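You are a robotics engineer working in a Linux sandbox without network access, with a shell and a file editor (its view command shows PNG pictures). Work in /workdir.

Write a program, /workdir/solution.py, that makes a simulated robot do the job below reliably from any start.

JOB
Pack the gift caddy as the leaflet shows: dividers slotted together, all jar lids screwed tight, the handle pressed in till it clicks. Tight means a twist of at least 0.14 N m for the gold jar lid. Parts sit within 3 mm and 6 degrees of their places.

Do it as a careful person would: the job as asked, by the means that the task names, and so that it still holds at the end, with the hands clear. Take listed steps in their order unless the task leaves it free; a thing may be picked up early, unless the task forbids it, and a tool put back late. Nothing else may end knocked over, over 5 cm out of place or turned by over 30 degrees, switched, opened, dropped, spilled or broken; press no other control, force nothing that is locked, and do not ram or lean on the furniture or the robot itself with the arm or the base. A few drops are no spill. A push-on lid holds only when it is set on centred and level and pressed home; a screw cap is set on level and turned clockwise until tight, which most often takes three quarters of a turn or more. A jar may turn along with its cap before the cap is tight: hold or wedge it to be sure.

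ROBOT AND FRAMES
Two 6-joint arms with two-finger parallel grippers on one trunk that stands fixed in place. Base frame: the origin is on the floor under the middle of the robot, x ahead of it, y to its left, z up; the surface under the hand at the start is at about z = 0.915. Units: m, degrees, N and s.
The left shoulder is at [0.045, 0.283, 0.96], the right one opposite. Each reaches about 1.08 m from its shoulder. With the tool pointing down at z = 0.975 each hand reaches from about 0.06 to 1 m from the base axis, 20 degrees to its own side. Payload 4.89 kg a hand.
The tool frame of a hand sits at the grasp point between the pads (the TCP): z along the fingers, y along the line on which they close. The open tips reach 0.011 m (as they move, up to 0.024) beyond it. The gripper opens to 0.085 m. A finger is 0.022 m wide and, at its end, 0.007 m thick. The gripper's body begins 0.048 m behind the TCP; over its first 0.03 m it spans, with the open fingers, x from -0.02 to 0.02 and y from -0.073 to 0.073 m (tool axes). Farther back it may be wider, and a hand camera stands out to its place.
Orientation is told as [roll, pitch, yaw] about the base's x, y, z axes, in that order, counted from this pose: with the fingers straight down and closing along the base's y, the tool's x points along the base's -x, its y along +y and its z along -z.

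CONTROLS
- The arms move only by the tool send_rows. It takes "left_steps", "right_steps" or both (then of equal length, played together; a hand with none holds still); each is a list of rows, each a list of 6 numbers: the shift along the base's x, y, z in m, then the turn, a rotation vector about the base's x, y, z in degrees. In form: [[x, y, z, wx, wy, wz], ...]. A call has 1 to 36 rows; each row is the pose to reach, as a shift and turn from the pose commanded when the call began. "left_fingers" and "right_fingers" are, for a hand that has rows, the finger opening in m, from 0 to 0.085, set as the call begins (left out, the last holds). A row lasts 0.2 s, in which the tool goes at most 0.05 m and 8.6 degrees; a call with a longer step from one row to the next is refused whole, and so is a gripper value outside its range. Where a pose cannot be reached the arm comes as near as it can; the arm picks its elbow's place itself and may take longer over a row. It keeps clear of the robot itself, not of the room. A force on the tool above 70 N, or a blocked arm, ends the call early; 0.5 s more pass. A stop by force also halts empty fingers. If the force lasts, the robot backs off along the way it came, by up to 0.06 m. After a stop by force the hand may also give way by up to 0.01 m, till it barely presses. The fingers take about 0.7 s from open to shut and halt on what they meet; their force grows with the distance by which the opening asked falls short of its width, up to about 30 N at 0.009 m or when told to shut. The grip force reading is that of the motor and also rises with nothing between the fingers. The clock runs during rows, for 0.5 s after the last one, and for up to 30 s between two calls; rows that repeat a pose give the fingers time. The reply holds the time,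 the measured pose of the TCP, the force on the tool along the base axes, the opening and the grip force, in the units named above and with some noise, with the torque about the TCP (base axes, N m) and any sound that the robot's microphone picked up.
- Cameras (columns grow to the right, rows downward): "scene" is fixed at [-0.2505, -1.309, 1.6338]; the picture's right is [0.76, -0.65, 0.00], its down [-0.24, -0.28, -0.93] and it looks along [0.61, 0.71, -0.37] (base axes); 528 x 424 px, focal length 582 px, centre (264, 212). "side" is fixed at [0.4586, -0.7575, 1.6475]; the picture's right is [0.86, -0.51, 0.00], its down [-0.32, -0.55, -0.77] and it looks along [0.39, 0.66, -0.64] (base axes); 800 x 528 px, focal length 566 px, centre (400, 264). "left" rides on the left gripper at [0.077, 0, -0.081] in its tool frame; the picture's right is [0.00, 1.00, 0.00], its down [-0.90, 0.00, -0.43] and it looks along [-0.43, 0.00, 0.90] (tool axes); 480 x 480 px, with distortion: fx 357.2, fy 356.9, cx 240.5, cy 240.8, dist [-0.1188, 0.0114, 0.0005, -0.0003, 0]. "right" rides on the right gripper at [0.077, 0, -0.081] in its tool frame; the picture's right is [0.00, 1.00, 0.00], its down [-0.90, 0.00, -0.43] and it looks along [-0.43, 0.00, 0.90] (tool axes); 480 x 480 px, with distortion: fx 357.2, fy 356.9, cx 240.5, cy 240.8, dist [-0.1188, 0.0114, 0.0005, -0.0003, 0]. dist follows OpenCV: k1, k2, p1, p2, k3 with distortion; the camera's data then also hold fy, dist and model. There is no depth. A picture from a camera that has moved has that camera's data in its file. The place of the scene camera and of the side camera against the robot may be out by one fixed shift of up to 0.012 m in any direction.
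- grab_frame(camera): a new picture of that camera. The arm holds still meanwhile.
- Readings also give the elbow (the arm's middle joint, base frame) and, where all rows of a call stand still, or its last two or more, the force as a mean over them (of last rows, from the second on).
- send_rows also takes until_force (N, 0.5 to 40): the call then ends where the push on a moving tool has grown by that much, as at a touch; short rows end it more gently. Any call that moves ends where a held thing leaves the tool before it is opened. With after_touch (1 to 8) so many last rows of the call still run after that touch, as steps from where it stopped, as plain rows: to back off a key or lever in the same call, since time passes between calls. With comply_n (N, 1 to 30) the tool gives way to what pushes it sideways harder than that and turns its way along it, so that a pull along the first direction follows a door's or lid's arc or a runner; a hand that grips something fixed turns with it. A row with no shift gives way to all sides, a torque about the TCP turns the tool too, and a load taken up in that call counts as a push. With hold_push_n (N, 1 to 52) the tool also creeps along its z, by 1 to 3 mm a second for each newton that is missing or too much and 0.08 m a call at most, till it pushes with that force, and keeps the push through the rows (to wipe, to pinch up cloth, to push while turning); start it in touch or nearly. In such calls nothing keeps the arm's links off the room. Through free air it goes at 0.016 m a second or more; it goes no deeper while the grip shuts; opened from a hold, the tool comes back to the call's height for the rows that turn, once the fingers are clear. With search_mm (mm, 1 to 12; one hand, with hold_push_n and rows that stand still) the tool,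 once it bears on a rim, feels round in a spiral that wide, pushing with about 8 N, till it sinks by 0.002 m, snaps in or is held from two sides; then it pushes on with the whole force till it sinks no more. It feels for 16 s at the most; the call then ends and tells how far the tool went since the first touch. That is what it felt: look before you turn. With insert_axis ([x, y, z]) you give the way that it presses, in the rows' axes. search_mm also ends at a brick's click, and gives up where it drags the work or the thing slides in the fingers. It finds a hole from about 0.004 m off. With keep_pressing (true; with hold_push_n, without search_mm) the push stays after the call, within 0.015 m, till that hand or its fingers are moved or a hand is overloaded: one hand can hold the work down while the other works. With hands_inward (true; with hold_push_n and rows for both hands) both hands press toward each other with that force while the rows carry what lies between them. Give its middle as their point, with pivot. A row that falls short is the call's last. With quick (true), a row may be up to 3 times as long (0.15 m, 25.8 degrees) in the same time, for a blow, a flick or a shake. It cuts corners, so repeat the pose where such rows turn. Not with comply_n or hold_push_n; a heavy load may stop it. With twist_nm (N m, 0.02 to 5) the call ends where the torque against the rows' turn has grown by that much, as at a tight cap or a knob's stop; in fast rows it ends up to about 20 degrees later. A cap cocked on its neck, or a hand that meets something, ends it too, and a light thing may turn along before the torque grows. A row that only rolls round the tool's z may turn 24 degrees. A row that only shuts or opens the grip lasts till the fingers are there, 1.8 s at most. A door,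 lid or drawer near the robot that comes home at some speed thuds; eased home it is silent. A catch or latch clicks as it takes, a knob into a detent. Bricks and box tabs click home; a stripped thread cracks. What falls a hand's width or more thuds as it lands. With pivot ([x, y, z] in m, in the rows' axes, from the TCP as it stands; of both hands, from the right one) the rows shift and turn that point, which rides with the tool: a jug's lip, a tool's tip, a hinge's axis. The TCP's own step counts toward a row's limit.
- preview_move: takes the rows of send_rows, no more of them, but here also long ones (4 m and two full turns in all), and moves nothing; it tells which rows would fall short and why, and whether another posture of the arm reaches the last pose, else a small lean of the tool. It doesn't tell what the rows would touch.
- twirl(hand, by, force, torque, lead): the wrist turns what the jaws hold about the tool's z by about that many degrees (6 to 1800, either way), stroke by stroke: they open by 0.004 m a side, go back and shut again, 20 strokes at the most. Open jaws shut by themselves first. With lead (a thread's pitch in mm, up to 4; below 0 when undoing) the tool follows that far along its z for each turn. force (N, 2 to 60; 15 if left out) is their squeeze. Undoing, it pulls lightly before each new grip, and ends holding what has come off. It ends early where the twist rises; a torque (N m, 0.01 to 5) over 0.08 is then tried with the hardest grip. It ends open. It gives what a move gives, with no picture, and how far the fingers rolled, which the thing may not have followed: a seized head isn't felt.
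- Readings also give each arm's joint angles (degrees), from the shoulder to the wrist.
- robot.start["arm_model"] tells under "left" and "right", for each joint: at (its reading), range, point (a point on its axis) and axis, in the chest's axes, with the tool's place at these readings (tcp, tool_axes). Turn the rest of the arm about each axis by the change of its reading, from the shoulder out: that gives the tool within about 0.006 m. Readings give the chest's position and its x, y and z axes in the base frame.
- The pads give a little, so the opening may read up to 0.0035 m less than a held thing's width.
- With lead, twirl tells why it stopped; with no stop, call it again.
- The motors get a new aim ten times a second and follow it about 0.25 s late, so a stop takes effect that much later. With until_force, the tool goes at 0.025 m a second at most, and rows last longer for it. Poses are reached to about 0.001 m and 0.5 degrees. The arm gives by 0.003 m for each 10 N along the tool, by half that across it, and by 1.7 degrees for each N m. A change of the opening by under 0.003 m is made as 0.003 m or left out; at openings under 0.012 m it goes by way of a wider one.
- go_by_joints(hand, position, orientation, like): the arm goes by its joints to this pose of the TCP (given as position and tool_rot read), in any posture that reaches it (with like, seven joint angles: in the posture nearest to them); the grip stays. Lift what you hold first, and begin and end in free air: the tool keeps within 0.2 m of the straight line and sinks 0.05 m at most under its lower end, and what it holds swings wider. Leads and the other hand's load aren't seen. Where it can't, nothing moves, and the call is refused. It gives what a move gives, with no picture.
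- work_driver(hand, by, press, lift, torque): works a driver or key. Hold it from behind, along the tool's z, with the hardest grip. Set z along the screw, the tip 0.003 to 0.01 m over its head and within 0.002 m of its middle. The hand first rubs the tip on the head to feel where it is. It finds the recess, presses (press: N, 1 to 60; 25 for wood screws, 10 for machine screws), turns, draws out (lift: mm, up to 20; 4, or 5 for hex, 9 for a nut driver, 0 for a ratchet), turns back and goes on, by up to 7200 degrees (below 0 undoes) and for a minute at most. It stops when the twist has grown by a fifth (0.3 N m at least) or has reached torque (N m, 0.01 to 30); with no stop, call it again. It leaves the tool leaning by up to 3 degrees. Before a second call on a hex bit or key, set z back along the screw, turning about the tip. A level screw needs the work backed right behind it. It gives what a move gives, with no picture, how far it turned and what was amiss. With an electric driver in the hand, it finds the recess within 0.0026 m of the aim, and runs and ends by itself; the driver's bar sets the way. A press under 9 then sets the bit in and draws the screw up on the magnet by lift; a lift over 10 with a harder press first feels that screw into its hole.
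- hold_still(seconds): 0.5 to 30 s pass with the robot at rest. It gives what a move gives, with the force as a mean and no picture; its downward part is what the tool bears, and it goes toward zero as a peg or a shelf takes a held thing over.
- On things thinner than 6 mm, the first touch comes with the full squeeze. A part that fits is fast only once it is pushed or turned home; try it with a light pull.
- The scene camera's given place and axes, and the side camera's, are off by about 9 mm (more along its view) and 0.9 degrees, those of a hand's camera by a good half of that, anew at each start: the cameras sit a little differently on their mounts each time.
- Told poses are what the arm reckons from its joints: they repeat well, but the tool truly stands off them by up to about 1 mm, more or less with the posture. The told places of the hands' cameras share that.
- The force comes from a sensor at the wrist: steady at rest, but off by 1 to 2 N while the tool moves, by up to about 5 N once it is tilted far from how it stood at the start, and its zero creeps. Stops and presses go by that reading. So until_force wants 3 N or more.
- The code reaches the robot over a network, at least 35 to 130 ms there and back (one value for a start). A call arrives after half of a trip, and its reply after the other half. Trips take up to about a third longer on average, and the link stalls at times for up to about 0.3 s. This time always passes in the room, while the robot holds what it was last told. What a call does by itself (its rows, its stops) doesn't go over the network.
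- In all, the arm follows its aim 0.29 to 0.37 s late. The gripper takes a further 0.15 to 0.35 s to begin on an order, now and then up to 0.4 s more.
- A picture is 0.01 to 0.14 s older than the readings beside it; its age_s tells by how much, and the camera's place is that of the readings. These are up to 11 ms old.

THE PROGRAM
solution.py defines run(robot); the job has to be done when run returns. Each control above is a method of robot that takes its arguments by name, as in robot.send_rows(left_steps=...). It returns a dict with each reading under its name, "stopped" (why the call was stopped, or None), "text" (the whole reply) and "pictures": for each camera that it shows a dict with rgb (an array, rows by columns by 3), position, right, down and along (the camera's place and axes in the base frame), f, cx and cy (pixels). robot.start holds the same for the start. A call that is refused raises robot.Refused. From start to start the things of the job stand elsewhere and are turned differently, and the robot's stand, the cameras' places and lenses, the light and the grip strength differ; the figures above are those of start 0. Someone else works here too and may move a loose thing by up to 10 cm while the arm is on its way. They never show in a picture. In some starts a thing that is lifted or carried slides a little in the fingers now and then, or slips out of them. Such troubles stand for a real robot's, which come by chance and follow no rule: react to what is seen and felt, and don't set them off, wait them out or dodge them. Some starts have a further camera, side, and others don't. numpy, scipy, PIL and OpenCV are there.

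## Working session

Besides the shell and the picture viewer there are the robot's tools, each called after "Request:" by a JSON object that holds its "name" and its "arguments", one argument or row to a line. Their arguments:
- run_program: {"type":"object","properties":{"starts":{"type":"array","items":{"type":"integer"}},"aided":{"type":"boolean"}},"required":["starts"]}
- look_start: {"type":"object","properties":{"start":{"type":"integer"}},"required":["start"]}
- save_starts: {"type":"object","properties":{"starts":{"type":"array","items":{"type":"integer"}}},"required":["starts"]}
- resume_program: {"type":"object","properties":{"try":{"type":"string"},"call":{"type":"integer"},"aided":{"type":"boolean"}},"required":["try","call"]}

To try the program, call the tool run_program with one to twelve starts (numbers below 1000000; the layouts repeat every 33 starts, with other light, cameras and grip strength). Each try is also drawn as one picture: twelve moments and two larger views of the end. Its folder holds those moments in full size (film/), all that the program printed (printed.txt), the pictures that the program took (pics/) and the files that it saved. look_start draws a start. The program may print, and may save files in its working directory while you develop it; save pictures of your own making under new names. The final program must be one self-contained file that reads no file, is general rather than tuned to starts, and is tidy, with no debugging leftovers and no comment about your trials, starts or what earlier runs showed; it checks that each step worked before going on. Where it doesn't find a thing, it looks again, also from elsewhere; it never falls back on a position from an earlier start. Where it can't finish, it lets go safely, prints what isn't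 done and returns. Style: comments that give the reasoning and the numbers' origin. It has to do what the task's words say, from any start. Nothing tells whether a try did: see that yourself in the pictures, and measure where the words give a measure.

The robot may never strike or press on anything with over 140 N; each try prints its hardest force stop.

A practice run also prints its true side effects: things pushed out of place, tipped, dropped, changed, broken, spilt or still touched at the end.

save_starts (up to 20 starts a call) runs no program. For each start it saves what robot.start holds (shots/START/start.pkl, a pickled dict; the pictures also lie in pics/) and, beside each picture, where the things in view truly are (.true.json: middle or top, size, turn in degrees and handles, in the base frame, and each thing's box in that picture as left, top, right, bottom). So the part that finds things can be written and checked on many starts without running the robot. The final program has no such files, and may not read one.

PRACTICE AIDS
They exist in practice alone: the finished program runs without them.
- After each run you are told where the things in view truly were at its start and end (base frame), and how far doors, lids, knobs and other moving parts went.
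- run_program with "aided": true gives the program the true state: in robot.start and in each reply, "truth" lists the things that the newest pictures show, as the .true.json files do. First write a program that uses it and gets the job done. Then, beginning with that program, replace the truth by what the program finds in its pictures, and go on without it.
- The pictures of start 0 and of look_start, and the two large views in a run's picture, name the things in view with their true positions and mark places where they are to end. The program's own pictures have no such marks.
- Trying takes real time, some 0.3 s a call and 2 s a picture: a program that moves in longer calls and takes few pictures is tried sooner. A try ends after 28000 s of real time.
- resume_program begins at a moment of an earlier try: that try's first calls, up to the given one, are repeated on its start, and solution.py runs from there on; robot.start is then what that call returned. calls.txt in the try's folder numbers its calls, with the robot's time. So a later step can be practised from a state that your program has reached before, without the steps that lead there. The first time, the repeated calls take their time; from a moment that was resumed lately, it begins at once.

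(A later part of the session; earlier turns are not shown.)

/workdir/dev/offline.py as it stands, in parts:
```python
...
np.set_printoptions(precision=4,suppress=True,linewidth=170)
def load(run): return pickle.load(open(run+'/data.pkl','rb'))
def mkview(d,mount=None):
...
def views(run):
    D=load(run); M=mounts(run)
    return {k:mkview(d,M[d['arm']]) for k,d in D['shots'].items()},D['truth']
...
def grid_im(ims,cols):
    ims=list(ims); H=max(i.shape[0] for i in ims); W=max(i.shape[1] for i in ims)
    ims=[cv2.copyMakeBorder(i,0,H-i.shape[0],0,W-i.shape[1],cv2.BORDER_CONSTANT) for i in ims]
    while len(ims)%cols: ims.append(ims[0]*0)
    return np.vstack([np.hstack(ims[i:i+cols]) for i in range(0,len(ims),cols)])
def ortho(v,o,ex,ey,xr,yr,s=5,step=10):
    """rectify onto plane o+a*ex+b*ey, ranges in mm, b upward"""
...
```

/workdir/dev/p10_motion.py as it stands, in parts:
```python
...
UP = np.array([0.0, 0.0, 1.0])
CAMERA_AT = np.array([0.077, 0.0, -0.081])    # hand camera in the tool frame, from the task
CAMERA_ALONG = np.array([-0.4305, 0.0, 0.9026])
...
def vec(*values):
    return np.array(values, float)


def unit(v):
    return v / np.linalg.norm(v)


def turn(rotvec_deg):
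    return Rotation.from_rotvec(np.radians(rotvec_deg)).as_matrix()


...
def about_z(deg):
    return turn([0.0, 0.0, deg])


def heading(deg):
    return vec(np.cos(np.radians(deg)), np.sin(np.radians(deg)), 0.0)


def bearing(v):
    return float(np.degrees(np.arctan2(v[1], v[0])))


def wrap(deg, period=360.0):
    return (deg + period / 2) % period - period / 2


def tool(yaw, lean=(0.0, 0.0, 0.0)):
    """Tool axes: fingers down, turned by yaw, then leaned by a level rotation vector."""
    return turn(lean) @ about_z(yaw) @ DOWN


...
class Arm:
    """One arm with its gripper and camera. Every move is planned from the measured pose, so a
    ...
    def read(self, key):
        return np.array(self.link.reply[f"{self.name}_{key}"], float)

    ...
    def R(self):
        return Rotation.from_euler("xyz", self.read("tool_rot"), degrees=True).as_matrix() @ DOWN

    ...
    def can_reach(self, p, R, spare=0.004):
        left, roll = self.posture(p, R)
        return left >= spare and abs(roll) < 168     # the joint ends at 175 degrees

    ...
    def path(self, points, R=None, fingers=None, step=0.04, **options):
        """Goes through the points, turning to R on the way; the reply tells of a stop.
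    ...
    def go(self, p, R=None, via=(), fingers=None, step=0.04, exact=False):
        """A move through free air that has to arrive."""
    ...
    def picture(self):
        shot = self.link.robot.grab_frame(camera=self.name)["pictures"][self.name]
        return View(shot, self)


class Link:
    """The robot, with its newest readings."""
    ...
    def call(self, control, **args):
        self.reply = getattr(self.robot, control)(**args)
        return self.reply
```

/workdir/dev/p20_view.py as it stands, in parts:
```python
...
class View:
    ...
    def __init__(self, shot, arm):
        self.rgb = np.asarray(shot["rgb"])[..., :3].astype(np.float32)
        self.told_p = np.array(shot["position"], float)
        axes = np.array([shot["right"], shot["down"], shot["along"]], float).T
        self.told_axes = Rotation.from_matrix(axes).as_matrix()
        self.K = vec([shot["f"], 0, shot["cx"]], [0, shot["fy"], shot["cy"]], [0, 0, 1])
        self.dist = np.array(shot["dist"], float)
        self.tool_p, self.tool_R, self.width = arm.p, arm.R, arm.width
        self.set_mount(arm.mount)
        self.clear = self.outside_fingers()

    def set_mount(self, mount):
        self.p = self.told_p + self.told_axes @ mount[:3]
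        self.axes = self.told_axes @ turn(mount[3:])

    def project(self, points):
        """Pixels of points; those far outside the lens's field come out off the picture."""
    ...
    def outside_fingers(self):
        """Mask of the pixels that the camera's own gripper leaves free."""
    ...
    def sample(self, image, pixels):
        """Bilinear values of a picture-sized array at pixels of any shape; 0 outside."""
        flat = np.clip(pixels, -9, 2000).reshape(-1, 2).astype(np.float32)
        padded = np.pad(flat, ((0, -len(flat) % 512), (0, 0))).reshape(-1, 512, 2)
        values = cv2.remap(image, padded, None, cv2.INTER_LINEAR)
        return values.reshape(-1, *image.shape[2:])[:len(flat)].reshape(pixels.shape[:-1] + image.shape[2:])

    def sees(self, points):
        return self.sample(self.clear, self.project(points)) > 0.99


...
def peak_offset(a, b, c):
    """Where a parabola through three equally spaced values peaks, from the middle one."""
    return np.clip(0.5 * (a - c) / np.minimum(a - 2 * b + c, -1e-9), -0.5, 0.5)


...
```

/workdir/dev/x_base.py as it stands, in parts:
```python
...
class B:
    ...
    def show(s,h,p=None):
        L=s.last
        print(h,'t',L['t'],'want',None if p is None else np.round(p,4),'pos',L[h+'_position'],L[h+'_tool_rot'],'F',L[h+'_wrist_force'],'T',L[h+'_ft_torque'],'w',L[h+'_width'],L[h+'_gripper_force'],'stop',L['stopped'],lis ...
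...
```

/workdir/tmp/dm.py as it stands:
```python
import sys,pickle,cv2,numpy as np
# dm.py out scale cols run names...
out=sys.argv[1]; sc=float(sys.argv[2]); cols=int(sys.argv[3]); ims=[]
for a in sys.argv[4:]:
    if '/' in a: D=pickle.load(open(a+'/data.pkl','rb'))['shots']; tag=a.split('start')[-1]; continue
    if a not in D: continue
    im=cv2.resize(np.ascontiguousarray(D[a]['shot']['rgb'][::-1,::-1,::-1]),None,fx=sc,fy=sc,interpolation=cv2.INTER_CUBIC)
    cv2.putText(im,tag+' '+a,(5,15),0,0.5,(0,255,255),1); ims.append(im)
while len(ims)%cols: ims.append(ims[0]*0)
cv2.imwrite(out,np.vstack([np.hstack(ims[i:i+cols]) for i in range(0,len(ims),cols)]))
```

View /workdir/tmp/a.png

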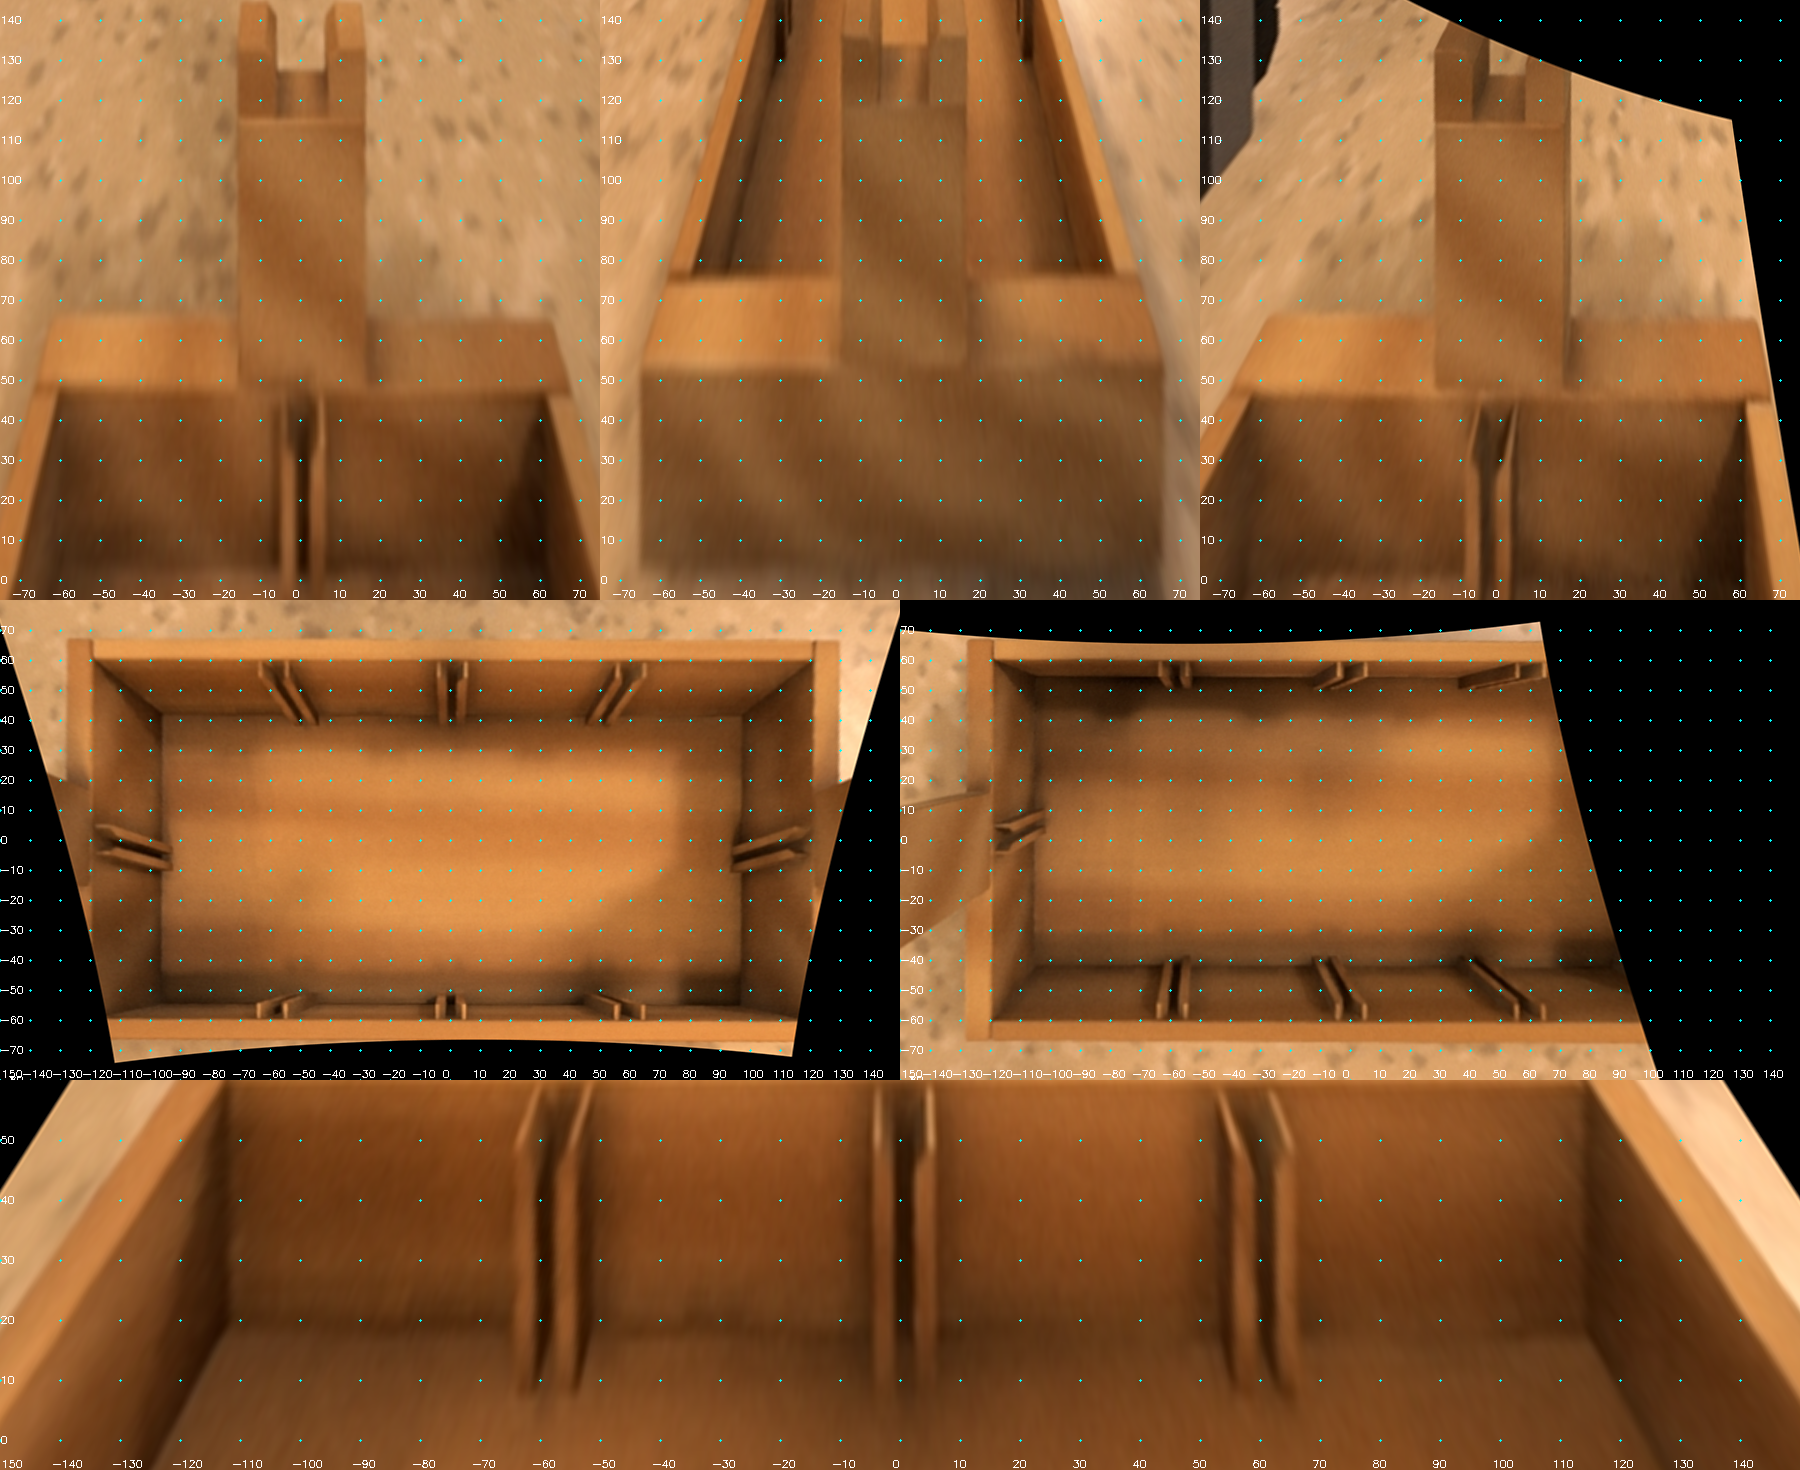

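```bash
cd /workdir
cat > dev/x2.py <<'E'
import pickle
SHOTS={}
class View:
    def __init__(s,shot,arm): s.d=dict(shot=shot,p=arm.p,R=arm.R,width=arm.width,arm=arm.name)
def run(robot):
    link=Link(robot); L,Rr=Arm(link,'left'),Arm(link,'right')
    T=robot.start['truth']; G={t['name']:t for t in T}
    def snap(a,name):
        SHOTS[name]=a.picture().d
        pickle.dump(dict(shots=SHOTS,truth=T),open('data.pkl','wb'))
    def look(a,name,target,dist,R,**k):
        p=np.array(target)-R@CAMERA_ALONG*dist-R@CAMERA_AT
        if not a.can_reach(p,R): print('no',name); return
        a.go(p,R,**k); snap(a,name)
    for a,y in ((L,0.25),(Rr,-0.25)):
        n=a.name[0]
        p=vec(0.58,y,1.10)
        a.go(p,tool(0)); snap(a,n+'cal0')
        a.go(p,tool(90)); snap(a,n+'cal1')
        a.go(p+[0,0,0.05],tool(45,(0,15,0))); snap(a,n+'cal2')
        a.go(p+[0,0,-0.02],tool(-45,(10,10,0))); snap(a,n+'cal3')
        a.go(p,tool(-90)); snap(a,n+'cal4')
        a.go(p,tool(0),fingers=0.0); snap(a,n+'cal5')
        for w in (0.0,0.046,0.085):
            a.go(vec(0.55,y,0.95),tool(0),fingers=w)
            r=a.path([vec(0.55,y,0.915)],step=0.001,until_force=4)
            link.call('hold_still',seconds=0.6)
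            print(n,w,a.p,a.force,a.width,r['stopped'])
        a.go(vec(0.55,y,1.1))
    a=Rr; m=vec(*G['apricot jam jar']['centre'])
    look(a,'jar0',m+[0,-0.035,0],0.23,tool(0,(0,-40,0)))
    look(a,'jar1',m+[-0.02,-0.1,0],0.22,tool(0,(0,-10,0)))
    a.go(vec(0.75,-0.3,1.12),tool(0))
    m=vec(*G['maple syrup bottle']['centre'])
    look(a,'hnd0',m+[0.07,0.06,-0.035],0.25,tool(-60,(0,-20,0)))
    look(a,'hnd1',m+[0.08,-0.17,-0.035],0.25,tool(60,(0,-20,0)))
    look(a,'hnd2',m+[0.08,-0.05,-0.035],0.27,tool(0,(0,-10,0)))
    look(a,'hnd3',m+[0.08,-0.15,-0.035],0.24,tool(-100,(0,-22,0)))
E
cat dev/p10_motion.py dev/x2.py > solution.py
```

```text
(no output)
```

Request:
{"name": "run_program", "arguments": {
  "starts": [5],
  "aided": true
}}

```text
start 5: the program ran to its end; ended at 123 s after 64 calls; force stops 0; side effects: none; picture: runs/007_start5/film.png
truly, at the start (base frame, m): pine gift caddy middle [0.75, 0.012, 0.983], turned 40.0 degrees; long card divider middle [0.874, 0.387, 0.945], turned -93.0 degrees; short card divider middle [0.818, 0.461, 0.945], turned -93.0 degrees; short card divider middle [0.763, 0.464, 0.945], turned -93.0 degrees; short card divider middle [0.708, 0.467, 0.945], turned -93.0 degrees; strawberry jam jar middle [0.829, -0.424, 0.957], turned -83.0 degrees; apricot jam jar middle [0.813, -0.285, 0.957], turned -83.0 degrees; blueberry jam jar middle [0.837, -0.494, 0.957], turned -83.0 degrees; mint jelly jar middle [0.821, -0.355, 0.957], turned -83.0 degrees; maple syrup bottle middle [0.893, -0.311, 0.97], turned -83.0 degrees; blue tea tin middle [0.738, 0.32, 0.962], turned -93.0 degrees; teal cocoa tin middle [0.814, 0.316, 0.962], turned -93.0 degrees; honey bottle middle [0.923, -0.42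, 0.97], turned -173.0 degrees; gold jar lid middle [0.741, -0.293, 0.93], turned -83.0 degrees; gold jar lid middle [0.749, -0.363, 0.93], turned -83.0 degrees; gold jar lid middle [0.757, -0.432, 0.93], turned -83.0 degrees
truly, at the end (base frame, m): pine gift caddy middle [0.75, 0.012, 0.983], turned 40.0 degrees; long card divider middle [0.874, 0.387, 0.945], turned -93.0 degrees; short card divider middle [0.818, 0.461, 0.945], turned -93.0 degrees; short card divider middle [0.763, 0.464, 0.945], turned -93.0 degrees; short card divider middle [0.708, 0.467, 0.945], turned -93.0 degrees; strawberry jam jar middle [0.829, -0.424, 0.957], turned -83.0 degrees; apricot jam jar middle [0.813, -0.285, 0.957], turned -83.0 degrees; blueberry jam jar middle [0.837, -0.494, 0.957], turned -83.0 degrees; mint jelly jar middle [0.821, -0.355, 0.957], turned -83.0 degrees; maple syrup bottle middle [0.893, -0.311, 0.97], turned -83.0 degrees; blue tea tin middle [0.738, 0.32, 0.962], turned -93.0 degrees; teal cocoa tin middle [0.814, 0.316, 0.962], turned -93.0 degrees; honey bottle middle [0.923, -0.42, 0.97], turned -173.0 degrees; gold jar lid middle [0.741, -0.293, 0.93], turned -83.0 degrees; gold jar lid middle [0.749, -0.363, 0.93], turned -83.0 degrees; gold jar lid middle [0.757, -0.432, 0.93], turned -83.0 degrees
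l 0.0 [0.5497 0.25   0.9386] [0.  0.3 0.8] 0.0 stopped in row 4 (left hand): the force on the tool changed by as much as was asked; the commanded pose now lies on the row's line, as far along as the tool got
l 0.046 [0.5503 0.25   0.9363] [0.1 0.1 0.4] 0.0465 stopped in row 6 (left hand): the force on the tool changed by as much as was asked; the commanded pose now lies on the row's line, as far along as the tool got
l 0.085 [0.5495 0.2493 0.9255] [-0.6 -0.1  0.1] 0.0851 stopped in row 3 (left hand): the force on the tool changed by as much as was asked; the commanded pose now lies on the row's line, as far along as the tool got
r 0.0 [ 0.5503 -0.2502  0.939 ] [-0.1 -0.2  0.5] 0.0 stopped in row 4 (right hand): the force on the tool changed by as much as was asked; the commanded pose now lies on the row's line, as far along as the tool got
r 0.046 [ 0.5499 -0.2494  0.9365] [-0.2 -0.1  0.6] 0.0458 stopped in row 6 (right hand): the force on the tool changed by as much as was asked; the commanded pose now lies on the row's line, as far along as the tool got
r 0.085 [ 0.5502 -0.2502  0.9262] [-0.1 -0.1  0.6] 0.0847 stopped in row 15 (right hand): the force on the tool changed by as much as was asked; the commanded pose now lies on the row's line, as far along as the tool got
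```

```bash
cd /workdir; python3 tmp/dm.py tmp/a.png 1.3 3 runs/007_start5 jar0 jar1 hnd0 hnd1 hnd2 hnd3
cat > tmp/t3.py <<'E'
exec(open('/workdir/dev/offline.py').read())
V,T=views('runs/007_start5'); G={t['name']:t for t in T}
def side(v,n,z=(-5,100)):
    c=vec(*G[n]['centre'][:2],0.924); d=unit((c-v.p)*[1,1,0]); return ortho(v,c,np.cross(d,UP),UP,(-35,35),z,6,5)
ims=[side(V['jar0'],'apricot jam jar'),side(V['jar0'],'mint jelly jar'),side(V['jar0'],'maple syrup bottle'),side(V['jar0'],'honey bottle')]
cv2.imwrite('tmp/b.png',grid_im(ims,4)); print(V['jar0'].p)
E
python3 tmp/t3.py
```

```text
[ 0.5988 -0.3186  1.0565]
```

View /workdir/tmp/a.png

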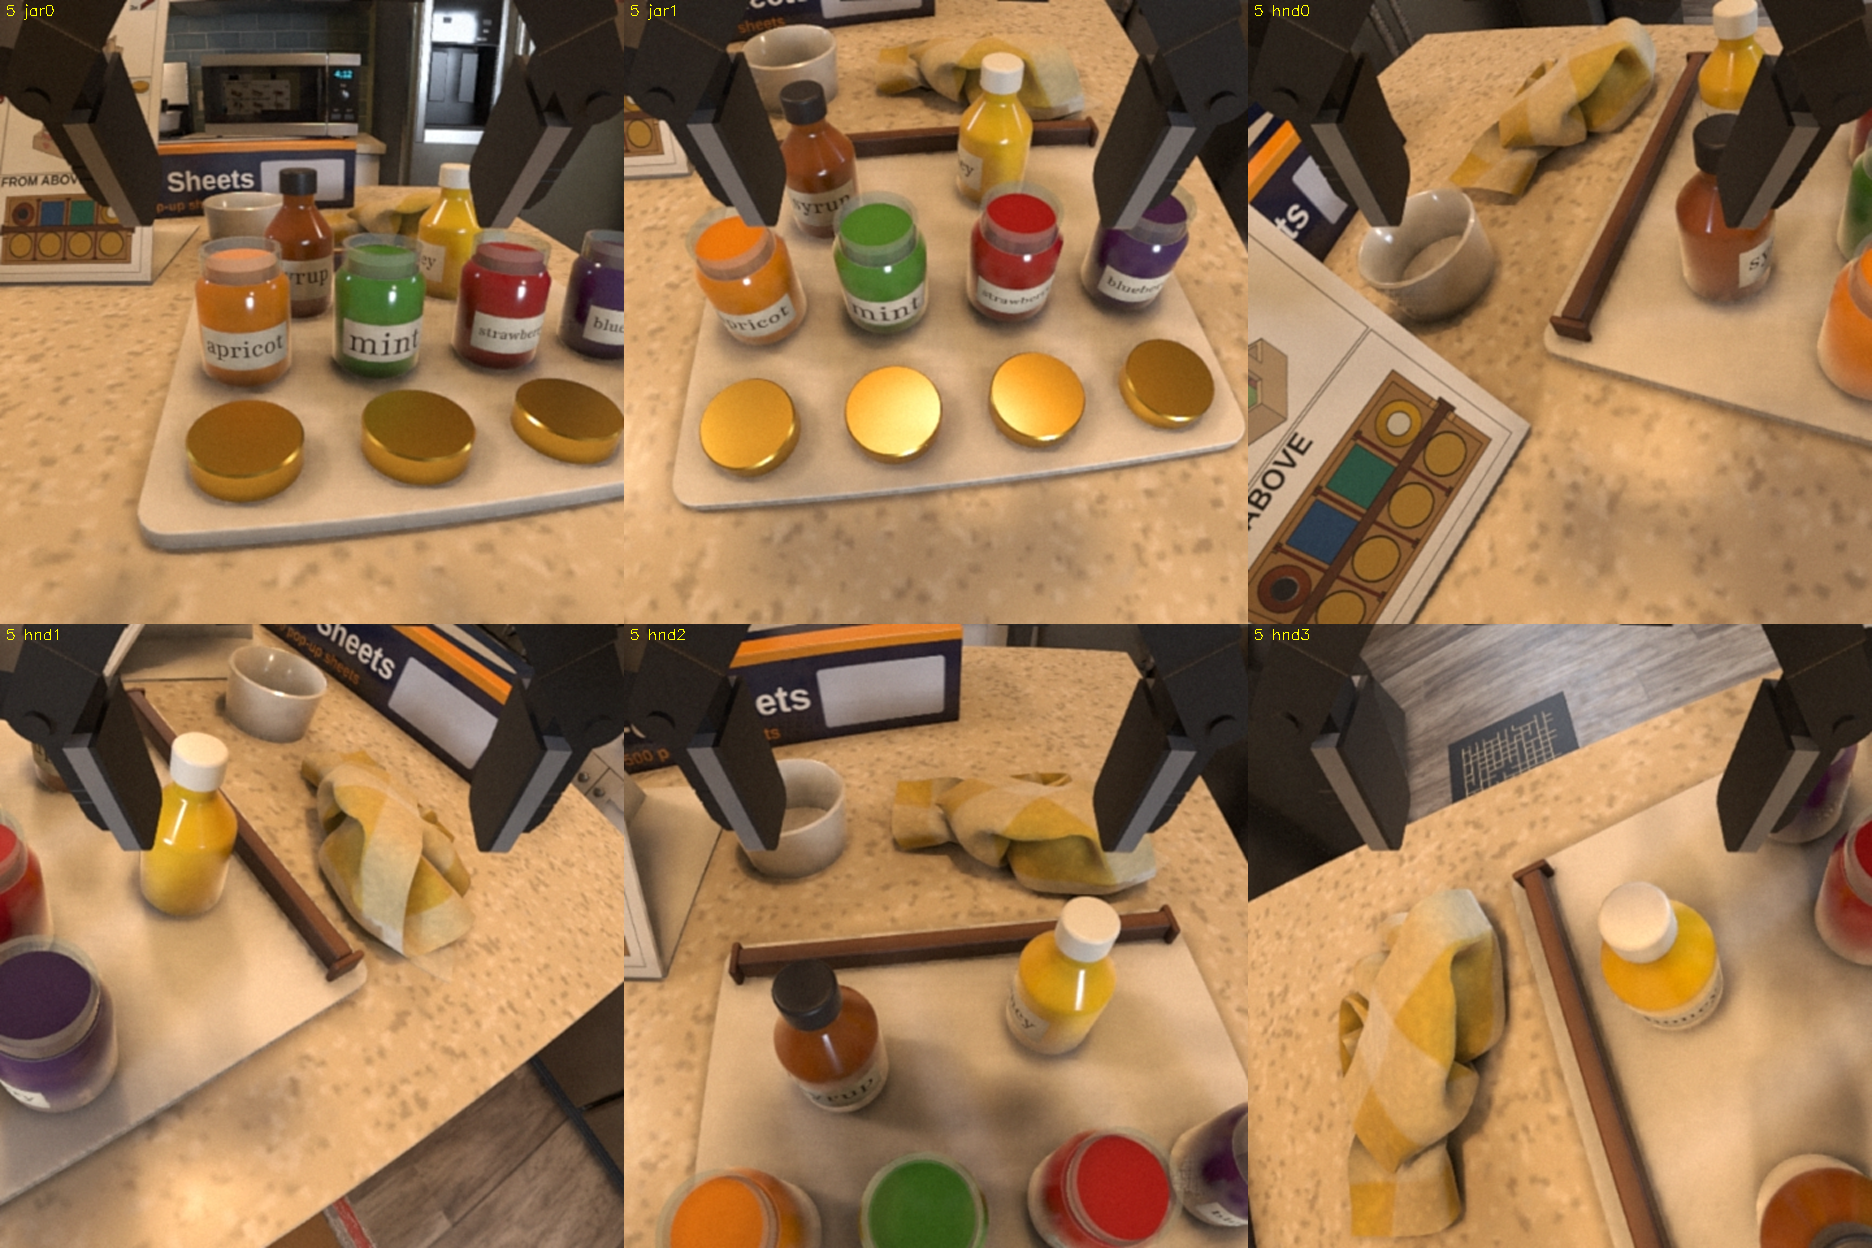

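View /workdir/tmp/b.png

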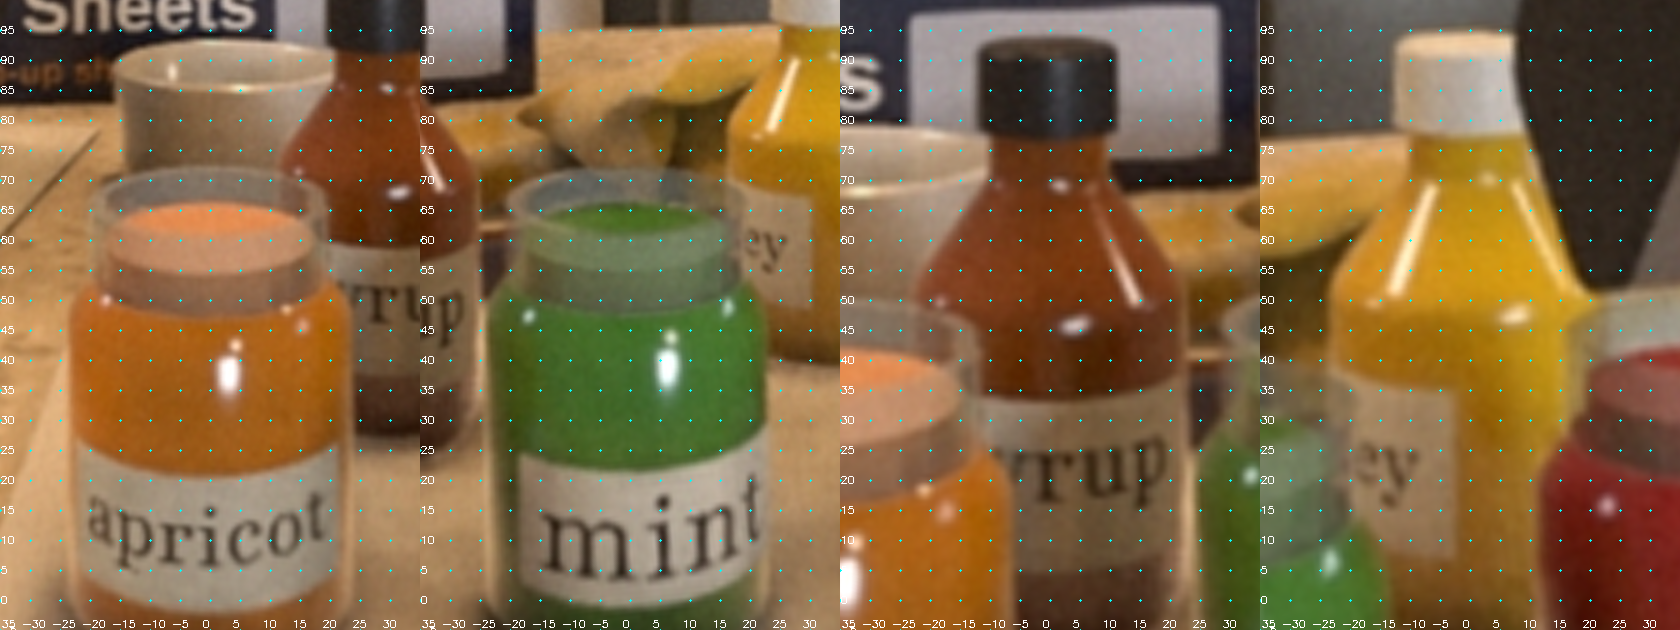

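```bash
cd /workdir; cat > dev/p30_shapes.py <<'E'

# ---------------------------------------------------------------------------------------------
# Shapes. Each stands on z = 0 of its own frame; labels and the caddy's heart face its -y.
# ---------------------------------------------------------------------------------------------

class Pose:
    def __init__(self, p, R=np.eye(3)):
        self.p, self.R = np.array(p, float), R

    def __call__(self, points):
        return self.p + np.asarray(points) @ self.R.T

    def __matmul__(self, other):
        return Pose(self(other.p), self.R @ other.R)

    def local(self, points):
        return (np.asarray(points) - self.p) @ self.R

    @property
    def inverse(self):
        return Pose(-self.p @ self.R, self.R.T)

    @property
    def yaw(self):
        return bearing(self.R[:, 0])

    @property
    def tilt(self):
        return float(np.degrees(np.arccos(np.clip(self.R[2, 2], -1, 1))))


class Boxes:
    """A shape made of boxes, each given as (x0, x1, y0, y1, z0, z1) in mm."""

    def __init__(self, boxes, spacing=0.004):
        boxes = np.array(boxes, float) / 1000
        self.lo, self.hi = boxes[:, 0::2], boxes[:, 1::2]
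        self.height = self.hi[:, 2].max()
        self.middle = (self.lo.min(0) + self.hi.max(0)) / 2
        points, tangents, faces, normals = [], [], [], []
        eye = np.eye(3)
        for lo, hi in zip(self.lo, self.hi):
            mid, half = (lo + hi) / 2, (hi - lo) / 2
            ticks = [(np.arange(n) + 0.5) / n * 2 - 1 for n in np.ceil(2 * half / spacing).astype(int)]
            for k in range(3):
                i, j = (k + 1) % 3, (k + 2) % 3
                for a in (-1, 1):
                    for b in (-1, 1):
                        line = mid + half * (a * eye[i] + b * eye[j] + ticks[k][:, None] * eye[k])
                        # Where another box touches, the edge is no outer edge of the whole.
                        line = line[~self.inside(line + 1e-4 * (a * eye[i] - b * eye[j]))
                                    & ~self.inside(line - 1e-4 * (a * eye[i] - b * eye[j]))]
                        points.append(line)
                        tangents.append(np.tile(eye[k], (len(line), 1)))
                    u, v = [g.reshape(-1, 1) for g in np.meshgrid(ticks[i][::2], ticks[j][::2])]
                    faces.append(mid + half * (a * eye[k] + u * eye[i] + v * eye[j]))
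        self.points, self.tangents = np.concatenate(points), np.concatenate(tangents)
        self.faces = np.concatenate(faces)

    def inside(self, points):
        return ((points[..., None, :] > self.lo) & (points[..., None, :] < self.hi)).all(-1).any(-1)

    def hides(self, points, eye):
        """Whether the shape lies between each point and the eye (slab test)."""
        ray = (eye - points)[:, None] + 1e-12
        t0, t1 = (self.lo + 5e-5 - points[:, None]) / ray, (self.hi - 5e-5 - points[:, None]) / ray
        enter, leave = np.minimum(t0, t1).max(-1), np.maximum(t0, t1).min(-1)
        return ((enter < leave) & (leave > 0) & (enter < 1)).any(-1)

    def edges(self, eye):
        shown = ~self.hides(self.points, eye)
        return self.points[shown], self.tangents[shown]

    def surface(self, eye):
        return self.faces[~self.hides(self.faces, eye)]


class Turned:
    """A round shape, given by its outline as (radius, height) in mm from the foot to the top.
    The rings listed in `marked` show as edges even where they are not on the silhouette."""

    def __init__(self, outline, marked, spacing=0.003):
        self.outline, self.marked, self.spacing = np.array(outline, float) / 1000, marked, spacing
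        self.height = self.outline[:, 1].max()
        self.middle = vec(0, 0, self.height / 2)
        closed = np.r_[[[0, self.outline[0, 1]]], self.outline, [[0, self.outline[-1, 1]]]]
        self.strips = list(zip(closed, closed[1:]))
        self.normals = [unit(vec(b[1] - a[1], a[0] - b[0])) for a, b in self.strips]
        self.faces = np.concatenate([self.ring(*(a + (b - a) * t), 2 * spacing)[0] for a, b in self.strips
                                     for t in self.ticks(a, b, 2 * spacing)])

    @staticmethod
    def ticks(a, b, spacing):
        count = int(np.ceil(np.linalg.norm(b - a) / spacing))
        return (np.arange(count) + 0.5) / count

    @staticmethod
    def ring(r, z, spacing):
        angle = np.linspace(0, 2 * np.pi, int(np.ceil(2 * np.pi * r / spacing)), endpoint=False)
        c, s = np.cos(angle), np.sin(angle)
        return np.c_[r * c, r * s, z + 0 * c], np.c_[-s, c, 0 * c]

    def inside(self, points):
        radius = np.interp(points[..., 2], self.outline[:, 1], self.outline[:, 0], 0, 0)
        return np.hypot(points[..., 0], points[..., 1]) < radius - 2e-4

    def hides(self, points, eye):
        ray = eye - points
        ray /= np.linalg.norm(ray, axis=1, keepdims=True)
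        nearest = ((self.middle - points) * ray).sum(1, keepdims=True)
        steps = np.maximum(nearest + np.linspace(-0.6, 0.6, 50) * max(self.height, 0.05), 0.002)
        return self.inside(points[:, None] + steps[..., None] * ray[:, None]).any(1)

    def edges(self, eye):
        points, tangents = [], []
        for k, (r, z) in enumerate(self.outline):
            ring, along = self.ring(r, z, self.spacing)
            facing = [((eye - ring) * np.c_[ring[:, :2] / r * n[0], n[1] + 0 * ring[:, 2]]).sum(1) > 0
                      for n in self.normals[k:k + 2]]
            keep = (facing[0] | facing[1]) if k in self.marked else (facing[0] ^ facing[1])
            points.append(ring[keep])
            tangents.append(along[keep])
        for (a, b), n in zip(self.strips[1:-1], self.normals[1:-1]):
            # The rays graze a cone where its normal is square to them.
            grazing = (n @ a - n[1] * eye[2]) / (n[0] * np.hypot(eye[0], eye[1]) + 1e-12)
            for sign in (-1, 1) if abs(grazing) < 1 else ():
                out = heading(bearing(eye) + sign * np.degrees(np.arccos(grazing)))
                line = a + (b - a) * self.ticks(a, b, self.spacing)[:, None]
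                points.append(line[:, :1] * out + line[:, 1:] * UP)
                tangents.append(np.tile(unit((b - a)[0] * out + (b - a)[1] * UP), (len(line), 1)))
        points, tangents = np.concatenate(points), np.concatenate(tangents)
        shown = ~self.hides(points, eye)
        return points[shown], tangents[shown]

    def surface(self, eye):
        return self.faces[~self.hides(self.faces, eye)]


def mirrored(*boxes):
    """The boxes with their mirror images in x and y, each once."""
    return sorted({(*sorted((a * x0, a * x1)), *sorted((b * y0, b * y1)), z0, z1)
                   for x0, x1, y0, y1, z0, z1 in boxes for a in (-1, 1) for b in (-1, 1)})


def make_caddy(xi=120, xo=128.5, yi=60, yo=66.5, rim=50, w=16, gap=6.3, seat=117, top=136):
    return Boxes(mirrored((-xo, xo, -yo, yo, 0, 6), (-xo, xo, yi, yo, 6, rim), (xi, xo, -yi, yi, 6, rim),
                          (xi, xo, -w, w, rim, seat), (xi, xo, gap, w, seat, top)))


def make_long(l=119, t=1.5, h=42, s=2):
    return Boxes(mirrored((-l, l, -t, t, 0, 21), (s, 60 - s, -t, t, 21, h), (60 + s, l, -t, t, 21, h)), 0.003)


def make_short(l=59, t=1.5, h=42, s=2):
    return Boxes(mirrored((-l, l, -t, t, 21, h), (s, l, -t, t, 0, 21)), 0.003)


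def make_tin(w=23.5, h=76, b=22.5, skirt=64):
    return Boxes([(-b, b, -b, b, 0, skirt), (-w, w, -w, w, skirt, h)], 0.003)


def make_handle(l=130, e=134, w=6, h=14, we=10, z0=0.001, he=14.001):
    return Boxes(mirrored((-l, l, -w, w, z0, h), (l, e, -we, we, 0, he)))


def make_jar(r=23.5, sh=50, rn=19.7, zn=54, rj=17, zj=60):
    return Turned([(r - 2, 0), (r, 3), (r, sh), (rn, zn), (rj, zn + 0.1), (rj, zj)], (3, 5))


def make_bottle(r=23, sh=52, rn=10, zn=71, rc=11.7, zc=78, h=92):
    return Turned([(r - 2, 0), (r, 3), (r, sh), (rn, zn), (rn, zc), (rc, zc + 0.1), (rc, h)], (5, 6))


def make_lid(r=23, h=13):
    return Turned([(r, 0), (r, h)], (1,))

E
cat > dev/p40_fit.py <<'E'

# ---------------------------------------------------------------------------------------------
# Fitting shapes to pictures
# ---------------------------------------------------------------------------------------------

def shown_edges(shape, pose, view, others=()):
    """Points and directions (base frame) of the shape's edges that the view should show."""
    points, tangents = shape.edges(pose.local(view.p))
    points, tangents = pose(points), tangents @ pose.R.T
    keep = view.sees(points)
    for other, place in others:
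        keep[keep] = ~other.hides(place.local(points[keep]), place.local(view.p))
    return points[keep], tangents[keep]


def edge_normals(view, points, tangents):
    """Pixels of edge points with the unit vectors along and across the edge in the picture."""
    pixels = view.project(points)
    along = view.project(points + 1e-4 * tangents) - pixels
    along /= np.linalg.norm(along, axis=1, keepdims=True) + 1e-12
    return pixels, along, along[:, ::-1] * [1, -1]


def nearest_edges(view, points, tangents, reach):
    """Seeks the picture's edge within `reach` pixels across each model edge.
    Gives the pixel found, the direction across the edge and a weight from 0 to 1."""
    pixels, along, across = edge_normals(view, points, tangents)
    offsets = np.arange(-reach - 1, reach + 1.25, 0.5)
    strip = (pixels[:, None, None] + offsets[:, None, None] * across[:, None, None]
             + np.arange(-2, 2.1)[:, None] * along[:, None, None])
    profile = view.sample(view.tones, strip).mean(2)
    strength = np.linalg.norm(profile[:, 2:] - profile[:, :-2], axis=-1)
    middle, offsets = strength[:, 1:-1], offsets[2:-2]
    peaks = (middle >= strength[:, :-2]) & (middle >= strength[:, 2:])
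    merit = peaks * np.sqrt(middle) * np.exp(-0.5 * (offsets / (0.8 * reach)) ** 2)
    rows, best = np.arange(len(points)), merit.argmax(1)
    shift = offsets[best] + 0.5 * peak_offset(*[strength[rows, best + k] for k in range(3)])
    found = middle[rows, best] * peaks[rows, best]
    return pixels + shift[:, None] * across, across, found ** 2 / (found ** 2 + EDGE_STEP ** 2)


EDGE_STEP = 5.0     # tone change per pixel that counts as half an edge; grain gives about 1 to 2


def fit(shape, guess, views, spread, others=(), reaches=(5, 3, 2, 2)):
    """Moves the pose till the shape's edges lie on the pictures' edges. `spread` says how far the
    guess may be off: x, y, z of its middle in m, and turns about x, y, z in degrees.
    Gives the pose and the share of its shown edges that the pictures bear out."""
    spread = np.array(spread, float)
    centre, x, support = guess(shape.middle), np.zeros(6), 0.0

    def posed(x):
        R = turn(x[3:]) @ guess.R
        return Pose(centre + x[:3] - R @ shape.middle, R)

    for reach in reaches:
        pose, seen = posed(x), []
        for view in views:
            points, tangents = shown_edges(shape, pose, view, others)
            if len(points) >= 5:
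                seen.append((view, pose.local(points), *nearest_edges(view, points, tangents, reach)))
        if not seen:
            return guess, 0.0
        weight = np.concatenate([s[4] for s in seen])

        def gaps(x):
            pose = posed(x)
            return np.concatenate([((v.project(pose(q)) - at) * across).sum(1) for v, q, at, across, _ in seen])

        for _ in range(4):
            gap = gaps(x)
            slope = np.stack([(gaps(x + step) - gap) / step.sum()
                              for step in np.diag([1e-5] * 3 + [1e-2] * 3)], 1) * spread
            # Neighbouring edge points err together, so each counts as if good to 2 pixels only.
            w = weight / (1 + (gap / (0.25 * reach)) ** 2) / 2.0 ** 2
            x = x - spread * np.linalg.solve(slope.T @ (slope * w[:, None]) + np.eye(6),
                                             slope.T @ (w * gap) + x / spread)
        support = float(np.mean(weight * (np.abs(gaps(x)) < 1.2)))
    return posed(x), support

E
python3 - <<'E'
p='/workdir/dev/p20_view.py'; s=open(p).read()
s=s.replace("""        self.clear = self.outside_fingers()
""","""        self.clear = self.outside_fingers()
        # For edges: brightness, and colour differences that shadows and speckle hardly change.
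        smooth = cv2.GaussianBlur(self.rgb, (0, 0), 0.7)
        r, g, b = np.moveaxis(np.log(smooth + 25), -1, 0)
        self.tones = np.dstack([smooth.mean(-1), 120 * (r - g), 90 * (b - g)]).astype(np.float32)
""")
open(p,'w').write(s)
E
cat > tmp/t4.py <<'E'
exec(open('/workdir/dev/offline.py').read())
import inspect
runs=[r for r in sorted(glob.glob('runs/00[567]_*')) if os.path.exists(r+'/data.pkl')]
DATA={r:views(r) for r in runs}
def tpose(t): return Pose([*t['centre'][:2],t['foot_top_z'][0]],about_z(t['yaw']))
def cases(key,pref):
    for r,(V,T) in DATA.items():
        vs=[v for k,v in V.items() if k[:3] in pref]
        for t in T:
            if key in t['name'] and not t['tilt'] and vs: yield r,t,vs
def tune(make,cs,names):
    par={k:v.default for k,v in inspect.signature(make).parameters.items()}
    poses=[c[0] for c in cs]
    for it in range(3):
        sh=make(**par); rows=[];rhs=[]
        for i,(p0,vs) in enumerate(cs):
            poses[i],sup=fit(sh,poses[i] if it else p0,vs,[.003,.003,.0003,.05,.05,2],reaches=(4,2) if it==0 else (2,))
        for n in names:
            sc=[]
            for d in(-1.5,-1,-.5,0,.5,1,1.5):
                s2=make(**{**par,n:par[n]+d}); tot=0;cnt=0
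                for p,(p0,vs) in zip(poses,cs):
                    for v in vs:
                        P,Tn=shown_edges(s2,p,v)
                        if len(P)<5: continue
                        px,al,ac=edge_normals(v,P,Tn)
                        g=np.linalg.norm(v.sample(v.tones,px+.5*ac)-v.sample(v.tones,px-.5*ac),axis=-1)
                        tot+=np.sqrt(g).sum(); cnt+=len(g)
                sc.append(tot/cnt)
            k=int(np.argmax(sc)); par[n]=round(par[n]+(k-3)*.5+(0.5*float(peak_offset(*sc[k-1:k+2])) if 0<k<6 else 0),2)
        print(make.__name__,par)
    return par,poses
if __name__=='__main__':
  for make,key,pref,names in((make_caddy,'caddy',['cad'],'xi xo yi yo rim w gap seat top'),(make_long,'long',['brd'],'l t h s'),(make_short,'short',['brd'],'l t h s'),(make_tin,'tin',['brd'],'w h b'),(make_jar,'m jar',['try','jar'],'r sh rn zn rj zj'),(make_bottle,'bottle',['try','hnd'],'r sh rc zc h'),(make_lid,'lid',['try','jar'],'r h')):
    cs=list(cases(key,pref))[:10] if key!='m jar' else list(cases(key,pref))[::2]
    par,poses=tune(make,[(tpose(t),vs) for r,t,vs in cs],names.split())
    E=np.array([np.r_[(p.p-tpose(t).p)*1000,wrap(p.yaw-t['yaw'])] for p,(r,t,vs) in zip(poses,cs)])
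    print('   err mean',E.mean(0),'sd',E.std(0),'max',abs(E).max(0))
E
time python3 tmp/t4.py
```

```text
make_caddy {'xi': 120.15, 'xo': 128.63, 'yi': 60.21, 'yo': 66.84, 'rim': 50.35, 'w': 15.92, 'gap': 6.46, 'seat': 117.28, 'top': 134.5}
make_caddy {'xi': 120.16, 'xo': 128.63, 'yi': 60.17, 'yo': 66.8, 'rim': 50.37, 'w': 15.91, 'gap': 6.26, 'seat': 117.14, 'top': 134.46}
make_caddy {'xi': 120.17, 'xo': 128.63, 'yi': 60.17, 'yo': 66.8, 'rim': 50.37, 'w': 15.9, 'gap': 6.51, 'seat': 118.64, 'top': 134.36}
   err mean [-0.3274 -0.1499  0.5015 -0.2338] sd [0.4129 0.6301 0.5033 0.3011] max [0.9332 1.4565 1.3005 0.7579]
make_long {'l': 118.6, 't': 0.0, 'h': 43.5, 's': 1.6}
make_long {'l': 119.03, 't': 0.0, 'h': 43.06, 's': 1.69}
make_long {'l': 119.01, 't': 0.0, 'h': 42.77, 's': 1.79}
   err mean [ 0.4923  0.0115 -0.5329  0.0796] sd [0.1713 0.3679 0.2591 0.3267] max [0.8058 0.6865 0.9505 0.5369]
make_short {'l': 58.84, 't': 1.45, 'h': 41.53, 's': 2.16}
make_short {'l': 58.85, 't': 1.46, 'h': 41.61, 's': 2.2}
make_short {'l': 58.84, 't': 1.46, 'h': 41.54, 's': 2.23}
   err mean [-0.3562 -0.086  -0.0906  0.2983] sd [0.3258 0.4136 0.2506 0.1985] max [0.7797 0.9598 0.512  0.5758]
make_tin {'w': 22.65, 'h': 75.07, 'b': 21.68, 'skirt': 64}
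make_tin {'w': 22.83, 'h': 74.98, 'b': 21.67, 'skirt': 64}
make_tin {'w': 22.83, 'h': 74.96, 'b': 21.64, 'skirt': 64}
   err mean [-0.6994  0.43   -0.0055  0.0131] sd [0.4058 0.4441 0.1906 0.5883] max [1.1889 1.0784 0.4009 1.5758]
make_jar {'r': 22.84, 'sh': 48.5, 'rn': 19.8, 'zn': 54.29, 'rj': 16.83, 'zj': 60.29}
make_jar {'r': 22.9, 'sh': 48.81, 'rn': 19.79, 'zn': 54.41, 'rj': 16.76, 'zj': 60.24}
make_jar {'r': 22.86, 'sh': 48.64, 'rn': 19.73, 'zn': 54.48, 'rj': 16.72, 'zj': 60.54}
   err mean [-0.056  -0.5614 -0.1111 -0.0024] sd [0.4983 0.7448 0.2363 0.0049] max [1.0675 1.9787 0.4927 0.0151]
make_bottle {'r': 22.47, 'sh': 52.08, 'rn': 10, 'zn': 71, 'rc': 11.72, 'zc': 77.49, 'h': 91.15}
make_bottle {'r': 22.44, 'sh': 52.06, 'rn': 10, 'zn': 71, 'rc': 11.78, 'zc': 77.49, 'h': 91.07}
make_bottle {'r': 22.43, 'sh': 52.11, 'rn': 10, 'zn': 71, 'rc': 11.8, 'zc': 77.52, 'h': 91.08}
   err mean [-0.2559 -0.6987 -0.3103 -0.002 ] sd [0.5023 0.4885 0.1581 0.0022] max [1.0987 1.4428 0.6282 0.0066]
make_lid {'r': 22.33, 'h': 13.22}
make_lid {'r': 22.32, 'h': 13.34}
make_lid {'r': 22.31, 'h': 13.4}
   err mean [-0.0749 -0.6783 -0.1548 -0.0011] sd [0.4891 0.5474 0.1527 0.0014] max [1.001  1.3914 0.3869 0.0034]
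real	1m5.401s
user	1m6.302s
sys	0m5.193s
```

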